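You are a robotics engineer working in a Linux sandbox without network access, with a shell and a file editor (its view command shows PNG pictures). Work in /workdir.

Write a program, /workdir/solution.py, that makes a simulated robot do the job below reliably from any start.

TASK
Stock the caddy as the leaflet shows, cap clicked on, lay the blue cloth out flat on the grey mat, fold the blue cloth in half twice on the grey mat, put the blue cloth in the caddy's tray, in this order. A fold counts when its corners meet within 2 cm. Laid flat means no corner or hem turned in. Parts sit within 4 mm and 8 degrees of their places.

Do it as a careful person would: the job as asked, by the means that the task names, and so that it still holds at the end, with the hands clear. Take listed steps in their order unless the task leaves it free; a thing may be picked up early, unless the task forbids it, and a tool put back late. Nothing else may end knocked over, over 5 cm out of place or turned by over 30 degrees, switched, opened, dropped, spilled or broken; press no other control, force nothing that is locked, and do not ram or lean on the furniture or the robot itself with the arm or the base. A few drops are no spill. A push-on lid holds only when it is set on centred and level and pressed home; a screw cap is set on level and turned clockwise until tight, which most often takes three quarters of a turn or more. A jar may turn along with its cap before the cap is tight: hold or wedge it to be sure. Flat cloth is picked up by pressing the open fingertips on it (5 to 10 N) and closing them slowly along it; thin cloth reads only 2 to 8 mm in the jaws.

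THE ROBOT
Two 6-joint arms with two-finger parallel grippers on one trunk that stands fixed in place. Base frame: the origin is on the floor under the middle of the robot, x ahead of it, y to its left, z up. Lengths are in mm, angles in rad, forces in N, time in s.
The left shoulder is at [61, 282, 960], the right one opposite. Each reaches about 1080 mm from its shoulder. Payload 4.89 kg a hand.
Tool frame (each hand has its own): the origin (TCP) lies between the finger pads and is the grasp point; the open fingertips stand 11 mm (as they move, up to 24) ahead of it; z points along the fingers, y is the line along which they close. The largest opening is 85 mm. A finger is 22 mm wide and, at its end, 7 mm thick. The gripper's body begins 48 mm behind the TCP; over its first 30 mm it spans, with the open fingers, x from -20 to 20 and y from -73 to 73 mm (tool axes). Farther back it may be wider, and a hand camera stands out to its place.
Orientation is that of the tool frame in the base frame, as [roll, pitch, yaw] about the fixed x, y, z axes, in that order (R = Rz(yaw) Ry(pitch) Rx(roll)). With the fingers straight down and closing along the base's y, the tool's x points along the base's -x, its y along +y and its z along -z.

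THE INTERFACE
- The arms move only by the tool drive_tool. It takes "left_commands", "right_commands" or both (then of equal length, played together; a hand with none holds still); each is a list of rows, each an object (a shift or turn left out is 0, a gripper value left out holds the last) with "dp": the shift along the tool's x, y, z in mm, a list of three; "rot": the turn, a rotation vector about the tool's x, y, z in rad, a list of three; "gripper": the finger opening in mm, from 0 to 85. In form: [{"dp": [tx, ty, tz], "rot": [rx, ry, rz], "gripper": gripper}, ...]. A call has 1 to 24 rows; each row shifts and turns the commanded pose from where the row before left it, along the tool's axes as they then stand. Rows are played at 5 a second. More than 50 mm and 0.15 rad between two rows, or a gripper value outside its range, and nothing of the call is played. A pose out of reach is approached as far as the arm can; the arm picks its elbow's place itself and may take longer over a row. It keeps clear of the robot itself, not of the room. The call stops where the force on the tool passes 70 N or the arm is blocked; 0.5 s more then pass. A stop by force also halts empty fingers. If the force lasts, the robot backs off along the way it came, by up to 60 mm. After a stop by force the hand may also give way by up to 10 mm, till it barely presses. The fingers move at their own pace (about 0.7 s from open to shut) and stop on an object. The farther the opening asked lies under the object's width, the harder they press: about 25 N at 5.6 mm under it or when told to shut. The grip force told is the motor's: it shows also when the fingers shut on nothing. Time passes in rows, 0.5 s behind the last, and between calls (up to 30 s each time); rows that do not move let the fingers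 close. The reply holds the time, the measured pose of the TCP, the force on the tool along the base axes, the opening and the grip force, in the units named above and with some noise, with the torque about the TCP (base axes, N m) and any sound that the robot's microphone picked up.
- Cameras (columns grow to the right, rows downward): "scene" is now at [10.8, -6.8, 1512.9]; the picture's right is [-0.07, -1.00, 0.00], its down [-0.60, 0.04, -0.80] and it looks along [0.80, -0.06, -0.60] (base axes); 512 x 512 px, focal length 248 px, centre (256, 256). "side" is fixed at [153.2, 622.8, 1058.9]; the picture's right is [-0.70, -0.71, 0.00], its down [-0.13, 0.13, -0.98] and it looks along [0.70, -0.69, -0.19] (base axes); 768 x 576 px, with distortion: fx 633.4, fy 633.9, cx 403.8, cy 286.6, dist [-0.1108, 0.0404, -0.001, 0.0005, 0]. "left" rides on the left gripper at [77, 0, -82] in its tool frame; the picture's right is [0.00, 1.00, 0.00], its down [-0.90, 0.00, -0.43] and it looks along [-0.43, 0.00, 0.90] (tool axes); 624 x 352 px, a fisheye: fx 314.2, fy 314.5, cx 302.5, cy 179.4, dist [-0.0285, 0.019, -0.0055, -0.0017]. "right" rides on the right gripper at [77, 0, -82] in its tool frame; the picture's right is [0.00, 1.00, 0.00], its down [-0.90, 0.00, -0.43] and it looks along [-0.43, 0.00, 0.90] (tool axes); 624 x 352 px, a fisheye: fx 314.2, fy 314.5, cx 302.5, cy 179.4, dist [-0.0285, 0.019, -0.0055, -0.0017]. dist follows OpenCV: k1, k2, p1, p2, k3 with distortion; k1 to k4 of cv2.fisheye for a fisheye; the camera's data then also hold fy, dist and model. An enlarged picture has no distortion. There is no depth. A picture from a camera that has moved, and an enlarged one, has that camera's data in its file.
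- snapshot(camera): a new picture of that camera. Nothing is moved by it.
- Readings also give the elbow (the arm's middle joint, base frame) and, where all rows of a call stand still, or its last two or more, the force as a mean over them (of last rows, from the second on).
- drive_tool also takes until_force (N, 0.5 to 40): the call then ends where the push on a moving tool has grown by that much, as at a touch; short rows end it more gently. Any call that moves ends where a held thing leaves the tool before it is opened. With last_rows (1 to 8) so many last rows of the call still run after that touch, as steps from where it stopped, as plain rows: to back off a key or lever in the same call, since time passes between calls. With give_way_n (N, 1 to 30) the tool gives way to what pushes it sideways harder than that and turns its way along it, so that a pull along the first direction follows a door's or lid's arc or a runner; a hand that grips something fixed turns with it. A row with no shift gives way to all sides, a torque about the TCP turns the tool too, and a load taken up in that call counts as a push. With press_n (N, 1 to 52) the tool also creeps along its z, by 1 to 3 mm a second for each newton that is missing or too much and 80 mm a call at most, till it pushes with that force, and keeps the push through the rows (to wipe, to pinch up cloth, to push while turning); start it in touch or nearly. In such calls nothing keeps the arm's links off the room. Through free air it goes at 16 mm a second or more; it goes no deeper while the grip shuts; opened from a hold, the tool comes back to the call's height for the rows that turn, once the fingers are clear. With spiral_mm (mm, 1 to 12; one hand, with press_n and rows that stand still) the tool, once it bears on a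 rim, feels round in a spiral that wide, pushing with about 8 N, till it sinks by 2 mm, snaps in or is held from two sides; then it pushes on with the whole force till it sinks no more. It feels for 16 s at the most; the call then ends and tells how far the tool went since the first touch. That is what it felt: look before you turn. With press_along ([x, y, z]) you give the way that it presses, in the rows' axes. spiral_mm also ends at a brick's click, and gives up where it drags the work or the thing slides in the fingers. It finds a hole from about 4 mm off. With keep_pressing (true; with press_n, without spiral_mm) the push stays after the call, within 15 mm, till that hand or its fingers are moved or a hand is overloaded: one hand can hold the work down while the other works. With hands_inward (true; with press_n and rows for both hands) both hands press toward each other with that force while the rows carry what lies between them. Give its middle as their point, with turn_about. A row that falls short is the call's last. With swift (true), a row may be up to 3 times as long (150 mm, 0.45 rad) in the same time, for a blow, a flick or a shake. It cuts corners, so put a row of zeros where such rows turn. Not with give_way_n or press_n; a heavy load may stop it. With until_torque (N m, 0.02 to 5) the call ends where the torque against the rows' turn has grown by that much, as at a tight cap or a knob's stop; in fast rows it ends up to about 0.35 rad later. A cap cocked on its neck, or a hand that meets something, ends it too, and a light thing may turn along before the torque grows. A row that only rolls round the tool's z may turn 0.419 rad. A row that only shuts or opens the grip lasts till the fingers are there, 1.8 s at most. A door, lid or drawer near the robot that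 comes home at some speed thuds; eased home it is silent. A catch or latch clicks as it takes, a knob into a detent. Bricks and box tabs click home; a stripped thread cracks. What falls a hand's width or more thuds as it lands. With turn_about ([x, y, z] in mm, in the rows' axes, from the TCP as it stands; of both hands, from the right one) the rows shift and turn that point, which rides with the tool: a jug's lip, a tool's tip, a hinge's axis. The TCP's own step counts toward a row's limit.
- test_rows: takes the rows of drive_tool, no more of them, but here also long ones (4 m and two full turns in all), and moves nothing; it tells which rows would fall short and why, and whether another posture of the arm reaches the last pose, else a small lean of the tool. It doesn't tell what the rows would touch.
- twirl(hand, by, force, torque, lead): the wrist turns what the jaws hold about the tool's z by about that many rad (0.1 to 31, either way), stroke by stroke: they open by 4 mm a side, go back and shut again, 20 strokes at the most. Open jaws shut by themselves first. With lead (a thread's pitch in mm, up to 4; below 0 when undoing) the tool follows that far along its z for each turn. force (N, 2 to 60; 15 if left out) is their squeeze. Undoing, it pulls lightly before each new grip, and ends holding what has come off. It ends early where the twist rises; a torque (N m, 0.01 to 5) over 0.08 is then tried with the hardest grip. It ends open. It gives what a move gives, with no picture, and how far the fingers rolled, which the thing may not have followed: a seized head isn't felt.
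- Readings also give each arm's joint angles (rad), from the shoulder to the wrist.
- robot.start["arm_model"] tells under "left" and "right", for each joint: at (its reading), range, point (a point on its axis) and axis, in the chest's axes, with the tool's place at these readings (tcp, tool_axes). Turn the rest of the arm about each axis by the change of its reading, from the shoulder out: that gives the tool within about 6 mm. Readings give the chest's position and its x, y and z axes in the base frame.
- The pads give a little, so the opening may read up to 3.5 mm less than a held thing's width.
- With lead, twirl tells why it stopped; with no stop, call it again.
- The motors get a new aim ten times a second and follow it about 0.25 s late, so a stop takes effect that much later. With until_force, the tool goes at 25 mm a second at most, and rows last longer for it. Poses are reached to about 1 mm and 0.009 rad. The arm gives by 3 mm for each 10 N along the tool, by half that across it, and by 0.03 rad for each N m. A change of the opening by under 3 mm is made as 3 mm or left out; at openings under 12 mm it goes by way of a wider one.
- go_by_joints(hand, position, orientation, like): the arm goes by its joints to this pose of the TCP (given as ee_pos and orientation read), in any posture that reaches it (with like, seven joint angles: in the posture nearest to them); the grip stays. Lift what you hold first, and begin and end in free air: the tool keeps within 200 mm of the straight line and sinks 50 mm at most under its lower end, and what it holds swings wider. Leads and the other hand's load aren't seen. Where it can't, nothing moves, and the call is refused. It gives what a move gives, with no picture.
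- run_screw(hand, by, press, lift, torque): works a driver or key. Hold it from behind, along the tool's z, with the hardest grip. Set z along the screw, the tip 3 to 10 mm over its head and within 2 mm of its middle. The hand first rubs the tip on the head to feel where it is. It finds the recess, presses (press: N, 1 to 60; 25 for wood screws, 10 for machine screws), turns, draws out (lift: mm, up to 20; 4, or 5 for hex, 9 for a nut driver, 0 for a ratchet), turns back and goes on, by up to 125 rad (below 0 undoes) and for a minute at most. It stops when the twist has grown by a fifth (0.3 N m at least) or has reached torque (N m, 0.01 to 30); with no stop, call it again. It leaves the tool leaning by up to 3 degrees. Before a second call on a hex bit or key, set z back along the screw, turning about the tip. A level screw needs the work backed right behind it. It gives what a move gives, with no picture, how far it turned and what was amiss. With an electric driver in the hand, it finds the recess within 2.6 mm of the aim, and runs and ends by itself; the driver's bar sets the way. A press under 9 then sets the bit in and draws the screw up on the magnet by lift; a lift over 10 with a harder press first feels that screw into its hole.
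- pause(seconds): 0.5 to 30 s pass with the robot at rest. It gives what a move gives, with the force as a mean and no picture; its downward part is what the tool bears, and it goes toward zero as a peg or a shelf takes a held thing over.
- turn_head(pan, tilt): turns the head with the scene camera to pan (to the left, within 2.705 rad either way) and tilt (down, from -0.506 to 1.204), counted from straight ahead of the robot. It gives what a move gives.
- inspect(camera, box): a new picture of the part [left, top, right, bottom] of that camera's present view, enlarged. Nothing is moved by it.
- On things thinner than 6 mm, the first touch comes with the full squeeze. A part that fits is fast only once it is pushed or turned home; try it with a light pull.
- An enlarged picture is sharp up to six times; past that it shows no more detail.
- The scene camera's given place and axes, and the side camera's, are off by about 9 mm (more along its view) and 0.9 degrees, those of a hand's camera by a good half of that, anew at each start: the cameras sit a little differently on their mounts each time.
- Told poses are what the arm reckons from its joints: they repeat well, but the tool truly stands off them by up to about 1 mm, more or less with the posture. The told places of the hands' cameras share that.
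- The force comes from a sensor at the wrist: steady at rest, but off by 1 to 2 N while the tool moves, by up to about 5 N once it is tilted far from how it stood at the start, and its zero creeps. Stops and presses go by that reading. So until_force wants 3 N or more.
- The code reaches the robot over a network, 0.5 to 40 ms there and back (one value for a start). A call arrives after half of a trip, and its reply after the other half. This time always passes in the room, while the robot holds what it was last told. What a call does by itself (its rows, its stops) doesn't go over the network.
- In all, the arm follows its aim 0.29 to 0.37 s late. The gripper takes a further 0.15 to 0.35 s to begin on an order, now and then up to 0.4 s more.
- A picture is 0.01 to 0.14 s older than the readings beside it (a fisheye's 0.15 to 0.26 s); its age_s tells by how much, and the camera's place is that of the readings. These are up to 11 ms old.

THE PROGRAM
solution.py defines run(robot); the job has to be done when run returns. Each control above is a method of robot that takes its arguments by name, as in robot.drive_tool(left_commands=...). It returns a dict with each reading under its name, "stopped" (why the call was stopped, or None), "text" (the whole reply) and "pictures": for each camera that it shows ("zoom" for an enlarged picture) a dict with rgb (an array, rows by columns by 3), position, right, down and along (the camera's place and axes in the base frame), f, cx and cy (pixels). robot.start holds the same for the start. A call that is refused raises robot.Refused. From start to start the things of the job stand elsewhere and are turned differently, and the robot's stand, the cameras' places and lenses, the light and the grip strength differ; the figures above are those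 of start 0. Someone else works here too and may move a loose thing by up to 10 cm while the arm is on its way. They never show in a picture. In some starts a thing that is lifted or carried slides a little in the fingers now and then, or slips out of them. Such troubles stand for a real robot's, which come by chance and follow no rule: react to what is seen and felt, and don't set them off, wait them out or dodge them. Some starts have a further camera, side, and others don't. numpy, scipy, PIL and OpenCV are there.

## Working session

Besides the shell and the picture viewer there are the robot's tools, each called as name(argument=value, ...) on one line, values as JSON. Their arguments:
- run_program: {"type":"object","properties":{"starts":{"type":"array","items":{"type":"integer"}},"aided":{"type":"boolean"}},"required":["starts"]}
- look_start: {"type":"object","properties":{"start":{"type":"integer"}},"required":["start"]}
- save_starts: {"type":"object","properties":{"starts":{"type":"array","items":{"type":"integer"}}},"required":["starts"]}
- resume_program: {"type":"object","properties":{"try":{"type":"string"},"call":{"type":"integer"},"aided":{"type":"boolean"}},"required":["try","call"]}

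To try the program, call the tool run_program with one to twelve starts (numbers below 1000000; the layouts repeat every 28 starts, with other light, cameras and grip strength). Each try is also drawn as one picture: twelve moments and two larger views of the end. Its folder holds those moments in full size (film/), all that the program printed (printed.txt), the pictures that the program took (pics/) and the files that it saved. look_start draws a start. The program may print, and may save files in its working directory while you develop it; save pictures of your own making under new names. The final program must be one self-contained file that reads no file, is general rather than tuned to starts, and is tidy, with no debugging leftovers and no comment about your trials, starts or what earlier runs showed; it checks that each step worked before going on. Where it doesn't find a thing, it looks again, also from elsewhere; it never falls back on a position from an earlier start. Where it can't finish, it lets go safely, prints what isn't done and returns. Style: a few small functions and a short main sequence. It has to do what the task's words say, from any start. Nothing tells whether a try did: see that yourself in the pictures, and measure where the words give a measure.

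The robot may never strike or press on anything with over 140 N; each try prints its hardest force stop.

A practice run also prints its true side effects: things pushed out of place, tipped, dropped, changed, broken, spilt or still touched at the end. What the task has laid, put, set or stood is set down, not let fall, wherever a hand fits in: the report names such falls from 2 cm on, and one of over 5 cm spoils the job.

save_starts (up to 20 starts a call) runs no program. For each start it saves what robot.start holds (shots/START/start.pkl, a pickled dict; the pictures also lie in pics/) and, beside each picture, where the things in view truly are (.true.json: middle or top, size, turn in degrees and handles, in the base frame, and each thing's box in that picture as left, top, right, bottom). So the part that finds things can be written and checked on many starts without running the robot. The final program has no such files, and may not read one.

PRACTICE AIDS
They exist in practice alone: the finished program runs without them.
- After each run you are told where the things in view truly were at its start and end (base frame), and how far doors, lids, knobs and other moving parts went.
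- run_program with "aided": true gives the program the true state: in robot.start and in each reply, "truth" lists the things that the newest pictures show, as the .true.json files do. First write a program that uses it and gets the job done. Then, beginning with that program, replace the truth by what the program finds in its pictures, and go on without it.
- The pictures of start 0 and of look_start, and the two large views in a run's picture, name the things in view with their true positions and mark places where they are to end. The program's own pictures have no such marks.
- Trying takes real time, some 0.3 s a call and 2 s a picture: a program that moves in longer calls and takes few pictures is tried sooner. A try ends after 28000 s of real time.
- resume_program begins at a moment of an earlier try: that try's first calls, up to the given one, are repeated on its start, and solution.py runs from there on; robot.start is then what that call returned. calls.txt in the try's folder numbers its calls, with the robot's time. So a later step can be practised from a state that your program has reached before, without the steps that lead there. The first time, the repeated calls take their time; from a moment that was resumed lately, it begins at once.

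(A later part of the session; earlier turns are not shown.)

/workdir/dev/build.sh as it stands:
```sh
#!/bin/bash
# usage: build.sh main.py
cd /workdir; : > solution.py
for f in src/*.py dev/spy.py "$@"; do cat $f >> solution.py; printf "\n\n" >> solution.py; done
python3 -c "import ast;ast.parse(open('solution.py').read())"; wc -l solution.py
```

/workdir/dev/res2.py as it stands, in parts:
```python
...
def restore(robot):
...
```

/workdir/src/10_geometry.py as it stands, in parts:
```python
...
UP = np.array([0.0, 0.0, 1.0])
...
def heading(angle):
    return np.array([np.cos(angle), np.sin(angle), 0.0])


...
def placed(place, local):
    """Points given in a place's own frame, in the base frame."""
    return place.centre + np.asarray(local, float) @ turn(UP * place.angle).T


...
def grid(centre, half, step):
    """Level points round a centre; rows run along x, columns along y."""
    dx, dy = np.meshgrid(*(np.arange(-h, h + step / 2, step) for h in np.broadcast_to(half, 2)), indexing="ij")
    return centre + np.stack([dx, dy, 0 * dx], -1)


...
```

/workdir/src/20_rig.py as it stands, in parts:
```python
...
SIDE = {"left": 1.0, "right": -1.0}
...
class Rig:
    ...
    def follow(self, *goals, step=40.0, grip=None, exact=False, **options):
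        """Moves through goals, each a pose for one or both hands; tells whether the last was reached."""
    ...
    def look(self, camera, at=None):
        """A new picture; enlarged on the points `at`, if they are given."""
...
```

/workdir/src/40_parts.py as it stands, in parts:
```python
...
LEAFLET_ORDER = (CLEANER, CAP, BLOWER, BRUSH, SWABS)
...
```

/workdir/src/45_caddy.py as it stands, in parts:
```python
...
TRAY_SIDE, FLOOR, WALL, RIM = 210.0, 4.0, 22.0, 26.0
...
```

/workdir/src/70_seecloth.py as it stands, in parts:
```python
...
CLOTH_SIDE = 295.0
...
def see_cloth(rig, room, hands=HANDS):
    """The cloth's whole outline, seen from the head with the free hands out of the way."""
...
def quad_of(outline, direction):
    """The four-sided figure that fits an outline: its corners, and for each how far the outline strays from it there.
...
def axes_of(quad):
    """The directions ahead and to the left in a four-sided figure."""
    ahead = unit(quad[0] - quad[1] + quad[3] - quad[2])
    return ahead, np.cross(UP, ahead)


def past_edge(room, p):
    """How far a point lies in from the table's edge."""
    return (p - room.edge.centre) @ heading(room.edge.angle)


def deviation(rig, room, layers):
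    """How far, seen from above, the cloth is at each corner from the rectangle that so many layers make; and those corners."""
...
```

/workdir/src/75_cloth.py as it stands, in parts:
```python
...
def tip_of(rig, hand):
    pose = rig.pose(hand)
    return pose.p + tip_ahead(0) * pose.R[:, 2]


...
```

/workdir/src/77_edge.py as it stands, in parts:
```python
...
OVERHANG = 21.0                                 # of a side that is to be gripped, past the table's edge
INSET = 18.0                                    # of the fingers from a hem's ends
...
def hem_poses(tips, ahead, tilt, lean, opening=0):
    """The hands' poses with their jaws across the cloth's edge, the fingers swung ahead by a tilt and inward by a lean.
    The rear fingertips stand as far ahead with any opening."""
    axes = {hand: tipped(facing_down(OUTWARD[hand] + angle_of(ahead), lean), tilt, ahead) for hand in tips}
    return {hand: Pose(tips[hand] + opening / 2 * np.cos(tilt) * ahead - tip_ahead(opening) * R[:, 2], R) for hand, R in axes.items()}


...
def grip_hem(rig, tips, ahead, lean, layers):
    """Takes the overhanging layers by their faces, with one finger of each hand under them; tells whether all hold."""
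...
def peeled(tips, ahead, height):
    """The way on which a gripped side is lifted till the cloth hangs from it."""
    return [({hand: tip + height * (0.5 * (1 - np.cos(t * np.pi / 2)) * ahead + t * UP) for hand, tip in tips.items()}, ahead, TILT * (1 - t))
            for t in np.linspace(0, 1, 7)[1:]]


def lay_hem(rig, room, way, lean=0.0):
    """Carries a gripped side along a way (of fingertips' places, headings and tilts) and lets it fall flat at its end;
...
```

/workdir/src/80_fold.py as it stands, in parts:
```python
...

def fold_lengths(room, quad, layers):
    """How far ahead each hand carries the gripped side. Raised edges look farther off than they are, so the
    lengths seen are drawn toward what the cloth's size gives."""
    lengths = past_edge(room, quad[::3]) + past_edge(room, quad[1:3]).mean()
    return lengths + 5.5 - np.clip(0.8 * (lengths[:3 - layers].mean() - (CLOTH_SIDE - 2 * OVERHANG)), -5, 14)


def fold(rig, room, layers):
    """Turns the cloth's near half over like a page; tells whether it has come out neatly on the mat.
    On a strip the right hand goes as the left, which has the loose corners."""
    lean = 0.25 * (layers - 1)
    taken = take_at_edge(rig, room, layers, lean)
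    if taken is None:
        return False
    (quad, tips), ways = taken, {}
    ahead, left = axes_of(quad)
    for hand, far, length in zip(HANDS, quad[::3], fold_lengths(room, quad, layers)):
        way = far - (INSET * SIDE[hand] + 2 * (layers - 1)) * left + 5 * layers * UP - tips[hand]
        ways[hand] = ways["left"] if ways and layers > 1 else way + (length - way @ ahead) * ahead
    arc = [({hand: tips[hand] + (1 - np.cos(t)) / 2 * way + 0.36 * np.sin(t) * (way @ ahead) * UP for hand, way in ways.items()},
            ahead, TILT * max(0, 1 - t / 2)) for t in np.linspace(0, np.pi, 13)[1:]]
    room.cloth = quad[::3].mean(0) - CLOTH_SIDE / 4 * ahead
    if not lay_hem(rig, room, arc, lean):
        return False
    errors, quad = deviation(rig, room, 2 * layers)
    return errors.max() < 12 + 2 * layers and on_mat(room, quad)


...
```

resume_program(try="093_start1029", call=427, aided=true)

```text
start 1029: the program ran to its end; ended at 842 s after 15 calls; force stops 0; side effects: none; picture: runs/097_start1029/film.png
truly, at the start (base frame, mm): screen cleaner middle [865.0, 265.0, 786.0], turned -121.0 degrees; dust blower middle [964.0, 250.0, 796.0], turned -74.0 degrees; lens brush middle [921.0, 162.0, 787.0], turned -79.0 degrees; swab tube middle [950.0, 346.0, 781.0], turned -96.0 degrees; sprayer cap middle [880.0, 183.0, 753.0], turned -98.0 degrees; blue cloth middle [756.0, 256.0, 757.0], its own corners [[801.0, 354.0, 741.0], [755.0, 279.0, 741.0], [644.0, 172.0, 741.0], [820.0, 243.0, 741.0]], 21% lying open; grey mat top [825.0, -50.0, 740.0], turned -90.0 degrees; caddy's tray top [775.0, -372.0, 744.0], turned -90.0 degrees; screen care caddy middle [800.0, -372.0, 753.0], turned -90.0 degrees
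truly, at the end (base frame, mm): screen cleaner middle [908.0, -290.0, 790.0], turned -124.0 degrees; dust blower middle [909.0, -353.0, 800.0], turned -135.0 degrees; lens brush middle [909.0, -410.0, 791.0], turned -79.0 degrees; swab tube middle [908.0, -459.0, 785.0], turned -96.0 degrees; sprayer cap middle [908.0, -290.0, 829.0], turned -99.0 degrees; blue cloth middle [776.0, -378.0, 748.0], its own corners [[848.0, -309.0, 745.0], [836.0, -300.0, 754.0], [837.0, -296.0, 751.0], [837.0, -299.0, 749.0]], 26% lying open; grey mat top [825.0, -50.0, 740.0], turned -90.0 degrees; caddy's tray top [775.0, -372.0, 744.0], turned -90.0 degrees; screen care caddy middle [800.0, -372.0, 753.0], turned -90.0 degrees
      T blue cloth [[774.0, -184.0, 845.0], [[835.0, -209.0, 776.0], [838.0, -164.0, 778.0], [828.0, -190.0, 767.0], [828.0, -193.0, 770.0]], 0.07, 924.0]
2 828.3 drive right=5 r[744.9, -238.5, 906.4] F[0.4, 0.6, -0.1] w3.3 g43.5
      T blue cloth [[749.0, -238.0, 828.0], [[809.0, -263.0, 759.0], [813.0, -218.0, 761.0], [803.0, -245.0, 750.0], [802.0, -248.0, 753.0]], 0.07, 907.0]
3 829.6 drive right=3 r[740.6, -273.9, 896.9] F[0.8, 0.6, -0.8] w3.3 g43.8
      T blue cloth [[744.0, -266.0, 820.0], [[820.0, -262.0, 758.0], [807.0, -249.0, 752.0], [808.0, -251.0, 747.0], [808.0, -254.0, 750.0]], 0.09, 897.0]
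4 831.3 drive right=5 r[750.3, -328.6, 860.7] F[0.9, 1.1, -0.1] w3.3 g43.9
      T blue cloth [[753.0, -296.0, 797.0], [[829.0, -254.0, 751.0], [817.0, -239.0, 752.0], [818.0, -241.0, 745.0], [818.0, -245.0, 746.0]], 0.17, 861.0]
5 833.2 drive right=6 r[761.8, -388.3, 809.3] F[0.1, 0.5, 1.1] w3.3 g43.4
      T blue cloth [[763.0, -350.0, 761.0], [[838.0, -291.0, 745.0], [825.0, -279.0, 754.0], [827.0, -277.0, 751.0], [827.0, -281.0, 748.0]], 0.2, 810.0]
6 834.7 drive right=4 r[777.2, -421.2, 776.8] F[0.4, 1.4, 4.4] w3.7 g43.9
      T blue cloth [[775.0, -373.0, 751.0], [[847.0, -307.0, 745.0], [834.0, -296.0, 754.0], [836.0, -293.0, 751.0], [835.0, -297.0, 748.0]], 0.22, 778.0]
7 836.8 drive right=7 r[776.5, -439.6, 773.1] F[0.6, 0.9, -0.3] w35.9 g0.0
      T blue cloth [[776.0, -378.0, 748.0], [[848.0, -309.0, 745.0], [836.0, -300.0, 754.0], [837.0, -296.0, 751.0], [837.0, -299.0, 749.0]], 0.26, 764.0]
8 838.0 drive right=3 r[776.7, -439.8, 817.8] F[0.7, -0.5, -0.4] w35.9 g0.0
9 839.3 drive right=3 r[776.9, -439.8, 890.2] F[0.6, 0.3, 0.4] w35.9 g0.0
10 841.2 drive right=6 r[736.5, -374.9, 1048.5] F[0.4, 0.4, -0.4] w84.7 g0.0
11 842.1 drive right=1 r[736.4, -374.8, 1049.0] F[0.6, 0.2, -0.6] w84.7 g0.2
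## gaps 4 1.045 [146.16 149.64 155.2  152.23] [3.14 1.33 4.01 2.67]
```

```bash
cd /workdir; cat > /tmp/m3.py <<'PY'
def run(robot):
    rig, room = restore(robot)
    room.seated = list(LEAFLET_ORDER)
    room.cloth = np.array([665., -96, room.level])
    quad, strays = quad_of(see_cloth(rig, room), room.edge.angle)
    ahead, left = axes_of(quad)
    p = quad[1:3].mean(0) + SHIFT * left
    tips = {"right": p - (past_edge(room, p) + 4.5) * ahead + 3 * UP}
    grip_hem(rig, tips, ahead, 0, 4)
    way = [({"right": placed(room.caddy, (x + SHIFT, y, z))}, heading(room.caddy.angle - np.pi / 2), 0) for x, y, z in WAY]
    rig.follow(*(hem_poses(*stop, 0) for stop in peeled(tips, axes_of(quad)[0], 165) + way[:1]), step=14)
    rig.look("right")
    rig.look("scene", at=grid(tip_of(rig, "right") * [1,1,0] + [0, 0, 820], 130, 130))
    room.cloth = room.caddy.centre
    lay_hem(rig, room, way)
    deviation(rig, room, 4)
    for l in open("log.txt"):
        if "T blue" in l or "gaps" in l or "drive" in l: print(l[:170].rstrip())
WAY = ((-5, 190, 160), (-5, 135, 143), (-5, 90, 132), (-5, 45, 98), (-5, -15, 45), (-5, -48, FLOOR + 7))
SHIFT = 20
PY
python3 dev/res2.py /tmp/m3.py 093_start1029:421
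```

```text
Traceback (most recent call last):
  File "/workdir/dev/res2.py", line 15, in <module>
    t=float(next(l for l in L if l.startswith(call+' ')).split()[1]); D[t]=(m,g,mat,cad)
ValueError: could not convert string to float: 'None'
```

resume_program(try="093_start1029", call=420, aided=true)

```text
start 1029: the program ran to its end; ended at 826 s after 15 calls; force stops 0; side effects: none; picture: runs/098_start1029/film.png
truly, at the start (base frame, mm): screen cleaner middle [865.0, 265.0, 786.0], turned -121.0 degrees; dust blower middle [964.0, 250.0, 796.0], turned -74.0 degrees; lens brush middle [921.0, 162.0, 787.0], turned -79.0 degrees; swab tube middle [950.0, 346.0, 781.0], turned -96.0 degrees; sprayer cap middle [880.0, 183.0, 753.0], turned -98.0 degrees; blue cloth middle [756.0, 256.0, 757.0], its own corners [[801.0, 354.0, 741.0], [755.0, 279.0, 741.0], [644.0, 172.0, 741.0], [820.0, 243.0, 741.0]], 21% lying open; grey mat top [825.0, -50.0, 740.0], turned -90.0 degrees; caddy's tray top [775.0, -372.0, 744.0], turned -90.0 degrees; screen care caddy middle [800.0, -372.0, 753.0], turned -90.0 degrees
truly, at the end (base frame, mm): screen cleaner middle [908.0, -290.0, 790.0], turned -124.0 degrees; dust blower middle [909.0, -353.0, 800.0], turned -135.0 degrees; lens brush middle [909.0, -410.0, 791.0], turned -79.0 degrees; swab tube middle [908.0, -459.0, 785.0], turned -96.0 degrees; sprayer cap middle [908.0, -290.0, 829.0], turned -99.0 degrees; blue cloth middle [663.0, -96.0, 744.0], its own corners [[736.0, -25.0, 749.0], [732.0, -30.0, 741.0], [735.0, -26.0, 743.0], [736.0, -27.0, 744.0]], 25% lying open; grey mat top [825.0, -50.0, 740.0], turned -90.0 degrees; caddy's tray top [775.0, -372.0, 744.0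], turned -90.0 degrees; screen care caddy middle [800.0, -372.0, 753.0], turned -90.0 degrees
2 813.5 drive right=24 r[741.6, -248.4, 912.5] F[0.4, -0.2, 0.1] w85.1 g0.1
3 814.4 drive right=1 r[747.6, -239.1, 905.3] F[0.8, 0.3, -0.1] w85.1 g0.0
4 815.6 drive right=3 r[742.1, -272.5, 895.3] F[0.7, 0.4, 0.5] w85.1 g0.0
5 817.3 drive right=5 r[752.1, -327.7, 861.9] F[0.4, 0.2, -0.1] w85.1 g0.0
6 819.2 drive right=6 r[762.9, -387.6, 808.3] F[1.0, 0.7, -0.3] w85.1 g0.1
7 820.7 drive right=4 r[777.7, -420.7, 774.3] F[1.0, 0.4, 0.2] w85.1 g0.1
8 822.0 drive right=3 r[778.3, -420.7, 819.4] F[0.4, 0.0, -0.6] w85.1 g0.0
9 823.2 drive right=3 r[777.9, -420.9, 889.9] F[0.6, 0.4, -0.8] w85.1 g0.0
10 825.1 drive right=6 r[738.3, -372.6, 1048.1] F[0.5, 0.5, -0.6] w85.1 g0.0
11 826.0 drive right=1 r[738.4, -372.7, 1048.2] F[1.0, 0.3, -0.2] w85.1 g0.1
## gaps 4 0.019 [136.39   2.34 136.41   4.24] [0.64 1.11 1.35 1.81]
```

```bash
cd /workdir; python3 dev/res2.py /tmp/m3.py 093_start1029:420
```

```text
1956 solution.py
```

resume_program(try="093_start1029", call=420, aided=true)

```text
start 1029: the program ran to its end; ended at 842 s after 21 calls; force stops 0; side effects: none; picture: runs/099_start1029/film.png
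truly, at the start (base frame, mm): screen cleaner middle [865.0, 265.0, 786.0], turned -121.0 degrees; dust blower middle [964.0, 250.0, 796.0], turned -74.0 degrees; lens brush middle [921.0, 162.0, 787.0], turned -79.0 degrees; swab tube middle [950.0, 346.0, 781.0], turned -96.0 degrees; sprayer cap middle [880.0, 183.0, 753.0], turned -98.0 degrees; blue cloth middle [756.0, 256.0, 757.0], its own corners [[801.0, 354.0, 741.0], [755.0, 279.0, 741.0], [644.0, 172.0, 741.0], [820.0, 243.0, 741.0]], 21% lying open; grey mat top [825.0, -50.0, 740.0], turned -90.0 degrees; caddy's tray top [775.0, -372.0, 744.0], turned -90.0 degrees; screen care caddy middle [800.0, -372.0, 753.0], turned -90.0 degrees
truly, at the end (base frame, mm): screen cleaner middle [908.0, -290.0, 790.0], turned -124.0 degrees; dust blower middle [909.0, -353.0, 800.0], turned -135.0 degrees; lens brush middle [909.0, -410.0, 791.0], turned -79.0 degrees; swab tube middle [908.0, -459.0, 785.0], turned -96.0 degrees; sprayer cap middle [908.0, -290.0, 829.0], turned -99.0 degrees; blue cloth middle [778.0, -379.0, 748.0], its own corners [[859.0, -318.0, 745.0], [846.0, -310.0, 755.0], [850.0, -307.0, 751.0], [852.0, -312.0, 749.0]], 26% lying open; grey mat top [825.0, -50.0, 740.0], turned -90.0 degrees; caddy's tray top [775.0, -372.0, 744.0], turned -90.0 degrees; screen care caddy middle [800.0, -372.0, 753.0], turned -90.0 degrees
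2 813.0 drive right=23 r[573.3, -80.8, 745.9] F[1.7, 0.6, 0.9] w68.5 g0.1
3 814.3 drive right=3 r[572.6, -78.6, 747.8] F[1.8, -0.1, -0.2] w68.5 g0.0
4 816.2 drive right=6 r[600.6, -78.7, 748.8] F[1.2, 0.2, 0.6] w68.5 g0.0
5 817.5 drive right=3 r[600.4, -78.7, 748.3] F[0.9, 0.5, 0.4] w68.5 g0.0
6 820.1 drive right=10 r[583.1, -78.1, 750.9] F[2.6, 0.4, 1.3] w3.7 g43.4
      T blue cloth [[657.0, -95.0, 744.0], [[728.0, -23.0, 749.0], [726.0, -29.0, 741.0], [730.0, -25.0, 743.0], [730.0, -27.0, 744.0]], 0.25, 756.0]
7 825.6 drive right=24 r[739.1, -132.6, 927.3] F[0.3, 0.1, 0.2] w3.7 g44.0
      T blue cloth [[728.0, -138.0, 850.0], [[787.0, -93.0, 785.0], [760.0, -83.0, 784.0], [769.0, -87.0, 779.0], [776.0, -90.0, 782.0]], 0.07, 929.0]
8 827.7 drive right=6 r[789.5, -184.5, 922.9] F[0.6, 0.0, -0.4] w3.7 g44.1
      T blue cloth [[778.0, -182.0, 846.0], [[852.0, -192.0, 781.0], [841.0, -163.0, 781.0], [844.0, -173.0, 775.0], [846.0, -181.0, 778.0]], 0.07, 925.0]
      T blue cloth [[778.0, -182.0, 846.0], [[852.0, -194.0, 781.0], [841.0, -164.0, 781.0], [844.0, -175.0, 775.0], [846.0, -182.0, 778.0]], 0.07, 925.0]
11 833.3 drive right=24 r[790.9, -413.9, 784.4] F[0.4, 1.0, 0.8] w3.7 g43.7
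      T blue cloth [[778.0, -368.0, 752.0], [[859.0, -312.0, 745.0], [846.0, -303.0, 754.0], [850.0, -300.0, 750.0], [852.0, -306.0, 749.0]], 0.21, 786.0]
12 834.2 drive right=1 r[791.4, -421.9, 777.7] F[0.5, 1.8, 3.8] w3.7 g43.9
      T blue cloth [[778.0, -373.0, 751.0], [[858.0, -316.0, 745.0], [846.0, -308.0, 754.0], [849.0, -305.0, 750.0], [851.0, -310.0, 749.0]], 0.22, 780.0]
13 836.2 drive right=7 r[791.3, -440.1, 774.8] F[1.1, 0.9, 0.2] w35.9 g0.1
      T blue cloth [[778.0, -379.0, 748.0], [[859.0, -318.0, 745.0], [846.0, -310.0, 755.0], [850.0, -307.0, 751.0], [852.0, -312.0, 749.0]], 0.26, 763.0]
14 837.5 drive right=3 r[791.5, -440.3, 819.0] F[0.5, 0.0, -0.3] w35.9 g0.0
15 838.8 drive right=3 r[791.3, -440.1, 890.9] F[0.2, 0.1, -0.6] w35.9 g0.0
16 840.7 drive right=6 r[737.3, -372.8, 1047.7] F[0.7, 0.2, 0.2] w84.7 g0.1
17 841.6 drive right=1 r[736.9, -372.6, 1048.2] F[0.7, 0.2, -0.3] w84.7 g0.0
## gaps 4 1.053 [152.58 148.1  152.38 152.52] [3.97 2.79 3.05 3.11]
```

```bash
cd /workdir; sed -i 's/^SHIFT = .*/SHIFT = -20/' /tmp/m3.py; python3 dev/res2.py /tmp/m3.py 093_start1029:420
```

```text
1956 solution.py
```

resume_program(try="093_start1029", call=420, aided=true)

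```text
start 1029: the program ran to its end; ended at 841 s after 21 calls; force stops 0; side effects: none; picture: runs/100_start1029/film.png
truly, at the start (base frame, mm): screen cleaner middle [865.0, 265.0, 786.0], turned -121.0 degrees; dust blower middle [964.0, 250.0, 796.0], turned -74.0 degrees; lens brush middle [921.0, 162.0, 787.0], turned -79.0 degrees; swab tube middle [950.0, 346.0, 781.0], turned -96.0 degrees; sprayer cap middle [880.0, 183.0, 753.0], turned -98.0 degrees; blue cloth middle [756.0, 256.0, 757.0], its own corners [[801.0, 354.0, 741.0], [755.0, 279.0, 741.0], [644.0, 172.0, 741.0], [820.0, 243.0, 741.0]], 21% lying open; grey mat top [825.0, -50.0, 740.0], turned -90.0 degrees; caddy's tray top [775.0, -372.0, 744.0], turned -90.0 degrees; screen care caddy middle [800.0, -372.0, 753.0], turned -90.0 degrees
truly, at the end (base frame, mm): screen cleaner middle [908.0, -290.0, 790.0], turned -124.0 degrees; dust blower middle [909.0, -353.0, 800.0], turned -135.0 degrees; lens brush middle [909.0, -410.0, 791.0], turned -79.0 degrees; swab tube middle [908.0, -459.0, 785.0], turned -96.0 degrees; sprayer cap middle [908.0, -290.0, 829.0], turned -99.0 degrees; blue cloth middle [772.0, -378.0, 748.0], its own corners [[846.0, -311.0, 745.0], [833.0, -302.0, 754.0], [834.0, -298.0, 751.0], [835.0, -302.0, 749.0]], 26% lying open; grey mat top [825.0, -50.0, 740.0], turned -90.0 degrees; caddy's tray top [775.0, -372.0, 744.0], turned -90.0 degrees; screen care caddy middle [800.0, -372.0, 753.0], turned -90.0 degrees
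2 813.0 drive right=23 r[572.2, -121.1, 746.2] F[1.5, 1.0, 0.5] w68.5 g0.1
3 814.3 drive right=3 r[573.4, -118.1, 748.3] F[1.5, 0.2, -0.2] w68.5 g0.0
4 816.2 drive right=6 r[600.4, -119.0, 748.1] F[1.1, 0.7, 0.6] w68.5 g0.0
5 817.5 drive right=3 r[600.4, -118.1, 748.2] F[1.2, 0.0, 0.2] w68.5 g0.1
6 820.1 drive right=10 r[582.9, -117.9, 750.8] F[2.5, 0.4, 1.2] w3.7 g43.8
      T blue cloth [[657.0, -97.0, 744.0], [[731.0, -27.0, 749.0], [728.0, -32.0, 741.0], [732.0, -28.0, 743.0], [732.0, -30.0, 744.0]], 0.25, 760.0]
7 825.6 drive right=24 r[719.7, -151.8, 926.8] F[0.3, 0.0, 0.3] w3.3 g43.7
      T blue cloth [[729.0, -138.0, 849.0], [[788.0, -106.0, 777.0], [733.0, -84.0, 774.0], [744.0, -88.0, 768.0], [763.0, -96.0, 771.0]], 0.07, 930.0]
8 827.5 drive right=6 r[751.3, -184.2, 923.0] F[0.5, 0.8, -0.6] w3.7 g43.6
      T blue cloth [[768.0, -181.0, 846.0], [[836.0, -196.0, 775.0], [811.0, -148.0, 770.0], [817.0, -159.0, 765.0], [826.0, -178.0, 769.0]], 0.07, 926.0]
      T blue cloth [[768.0, -180.0, 846.0], [[837.0, -193.0, 775.0], [808.0, -144.0, 770.0], [815.0, -155.0, 764.0], [825.0, -177.0, 769.0]], 0.07, 926.0]
11 833.1 drive right=24 r[751.3, -412.9, 783.8] F[0.2, 0.7, 0.8] w3.7 g43.7
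      T blue cloth [[770.0, -367.0, 752.0], [[844.0, -303.0, 745.0], [829.0, -292.0, 754.0], [831.0, -290.0, 751.0], [833.0, -294.0, 749.0]], 0.22, 786.0]
12 834.0 drive right=1 r[751.4, -421.6, 777.3] F[-0.1, 1.6, 5.1] w3.7 g43.8
      T blue cloth [[771.0, -373.0, 751.0], [[846.0, -309.0, 745.0], [831.0, -299.0, 754.0], [834.0, -296.0, 751.0], [835.0, -301.0, 749.0]], 0.22, 782.0]
13 836.1 drive right=7 r[751.3, -439.6, 773.7] F[0.6, 1.1, -0.1] w35.5 g0.0
      T blue cloth [[772.0, -378.0, 748.0], [[846.0, -311.0, 745.0], [833.0, -302.0, 754.0], [834.0, -298.0, 751.0], [835.0, -302.0, 749.0]], 0.26, 764.0]
14 837.3 drive right=3 r[751.4, -439.7, 818.1] F[0.9, 0.0, 0.1] w35.5 g0.0
15 838.6 drive right=3 r[751.2, -439.6, 891.0] F[0.5, 0.6, -0.2] w35.5 g0.0
16 840.5 drive right=6 r[736.0, -373.5, 1047.4] F[0.6, 0.0, 0.3] w84.7 g0.1
17 841.4 drive right=1 r[736.0, -373.5, 1047.4] F[0.6, -0.2, 0.0] w84.7 g0.0
## gaps 4 1.047 [148.25 149.09 154.45 151.82] [4.26 1.15 3.84 2.3 ]
```

```bash
cd /workdir; sed -i 's/^SHIFT = .*/SHIFT = 38/' /tmp/m3.py; python3 dev/res2.py /tmp/m3.py 093_start1029:420
```

```text
1956 solution.py
```

resume_program(try="093_start1029", call=420, aided=true)

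```text
start 1029: the program ran to its end; ended at 842 s after 21 calls; force stops 0; side effects: none; picture: runs/101_start1029/film.png
truly, at the start (base frame, mm): screen cleaner middle [865.0, 265.0, 786.0], turned -121.0 degrees; dust blower middle [964.0, 250.0, 796.0], turned -74.0 degrees; lens brush middle [921.0, 162.0, 787.0], turned -79.0 degrees; swab tube middle [950.0, 346.0, 781.0], turned -96.0 degrees; sprayer cap middle [880.0, 183.0, 753.0], turned -98.0 degrees; blue cloth middle [756.0, 256.0, 757.0], its own corners [[801.0, 354.0, 741.0], [755.0, 279.0, 741.0], [644.0, 172.0, 741.0], [820.0, 243.0, 741.0]], 21% lying open; grey mat top [825.0, -50.0, 740.0], turned -90.0 degrees; caddy's tray top [775.0, -372.0, 744.0], turned -90.0 degrees; screen care caddy middle [800.0, -372.0, 753.0], turned -90.0 degrees
truly, at the end (base frame, mm): screen cleaner middle [908.0, -290.0, 790.0], turned -124.0 degrees; dust blower middle [909.0, -353.0, 800.0], turned -135.0 degrees; lens brush middle [909.0, -410.0, 791.0], turned -79.0 degrees; swab tube middle [908.0, -459.0, 785.0], turned -96.0 degrees; sprayer cap middle [908.0, -290.0, 829.0], turned -99.0 degrees; blue cloth middle [786.0, -367.0, 748.0], its own corners [[872.0, -316.0, 745.0], [863.0, -307.0, 754.0], [867.0, -304.0, 751.0], [866.0, -308.0, 749.0]], 26% lying open; grey mat top [825.0, -50.0, 740.0], turned -90.0 degrees; caddy's tray top [775.0, -372.0, 744.0], turned -90.0 degrees; screen care caddy middle [800.0, -372.0, 753.0], turned -90.0 degrees
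2 813.0 drive right=23 r[573.1, -62.8, 745.5] F[1.7, 1.1, 0.7] w68.5 g0.1
3 814.3 drive right=3 r[572.4, -59.5, 748.5] F[1.7, 0.2, -0.7] w68.5 g0.0
4 816.1 drive right=6 r[601.1, -60.6, 748.4] F[0.8, 0.5, 0.4] w68.5 g0.0
5 817.4 drive right=3 r[601.0, -60.6, 748.4] F[1.0, 0.8, 0.6] w68.5 g0.0
6 820.1 drive right=10 r[583.6, -60.0, 750.3] F[2.3, 0.8, 0.0] w5.2 g10.5
      T blue cloth [[659.0, -95.0, 744.0], [[730.0, -21.0, 749.0], [729.0, -29.0, 741.0], [732.0, -24.0, 743.0], [732.0, -26.0, 744.0]], 0.27, 756.0]
7 825.6 drive right=24 r[743.0, -117.9, 928.7] F[0.9, 0.1, 0.4] w4.8 g8.1
      T blue cloth [[728.0, -128.0, 844.0], [[768.0, -73.0, 787.0], [748.0, -71.0, 788.0], [757.0, -72.0, 782.0], [759.0, -73.0, 783.0]], 0.07, 929.0]
8 827.7 drive right=7 r[807.7, -183.2, 924.3] F[0.3, 0.4, -0.2] w4.8 g7.9
      T blue cloth [[791.0, -179.0, 840.0], [[858.0, -173.0, 783.0], [847.0, -156.0, 784.0], [852.0, -163.0, 778.0], [852.0, -165.0, 779.0]], 0.08, 925.0]
      T blue cloth [[790.0, -178.0, 840.0], [[857.0, -173.0, 783.0], [847.0, -156.0, 784.0], [852.0, -163.0, 778.0], [852.0, -165.0, 779.0]], 0.07, 925.0]
11 833.3 drive right=24 r[809.9, -412.4, 782.3] F[0.3, 1.1, 0.7] w4.8 g7.6
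      T blue cloth [[787.0, -359.0, 750.0], [[874.0, -312.0, 745.0], [865.0, -303.0, 754.0], [869.0, -300.0, 751.0], [868.0, -304.0, 749.0]], 0.23, 783.0]
12 834.2 drive right=1 r[810.0, -420.3, 774.8] F[0.7, 1.3, 3.1] w4.8 g9.0
      T blue cloth [[786.0, -365.0, 749.0], [[873.0, -316.0, 745.0], [863.0, -308.0, 754.0], [867.0, -304.0, 751.0], [866.0, -308.0, 749.0]], 0.24, 776.0]
13 836.2 drive right=7 r[809.9, -438.8, 772.2] F[1.2, 1.2, 0.1] w35.9 g0.1
      T blue cloth [[786.0, -367.0, 748.0], [[872.0, -316.0, 745.0], [863.0, -307.0, 754.0], [867.0, -304.0, 751.0], [866.0, -308.0, 749.0]], 0.26, 764.0]
14 837.5 drive right=3 r[809.8, -438.7, 817.4] F[1.0, 0.0, -0.7] w35.9 g0.2
15 838.8 drive right=3 r[809.6, -438.5, 890.2] F[0.5, 0.0, -0.7] w35.9 g0.1
16 840.7 drive right=6 r[736.3, -372.8, 1047.7] F[0.7, 0.2, 0.4] w84.7 g0.1
17 841.6 drive right=1 r[736.5, -372.9, 1047.4] F[0.7, 0.1, -0.1] w84.7 g0.1
## gaps 4 1.045 [147.86 151.06 152.98 150.97] [2.37 2.19 3.25 3.67]
```

```bash
cd /workdir; python3 - <<'PY'
p='src/80_fold.py'
s=open(p).read()
old=s[s.index('def fold_lengths'):s.index('def fold(rig')]
new='''def fold_lengths(room, quad, layers):
    """How far ahead each hand carries the gripped side. Raised edges look farther off than they are, so the lengths
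    seen are drawn toward what the cloth's size gives; each layer adds a little for the way round the crease."""
    lengths = past_edge(room, quad[::3]) + past_edge(room, quad[1:3]).mean()
    return lengths - np.clip(0.8 * (lengths[:3 - layers].mean() - (CLOTH_SIDE - 2 * OVERHANG)), -5, 14) + 6 + 2 * layers


'''
s=s.replace(old,new,1)
old='(INSET * SIDE[hand] + 2 * (layers - 1))'
assert old in s; s=s.replace(old,'(INSET * SIDE[hand] + 5 * (layers - 1))',1)
open(p,'w').write(s)
PY
bash dev/build.sh
```

```text
1919 solution.py
```

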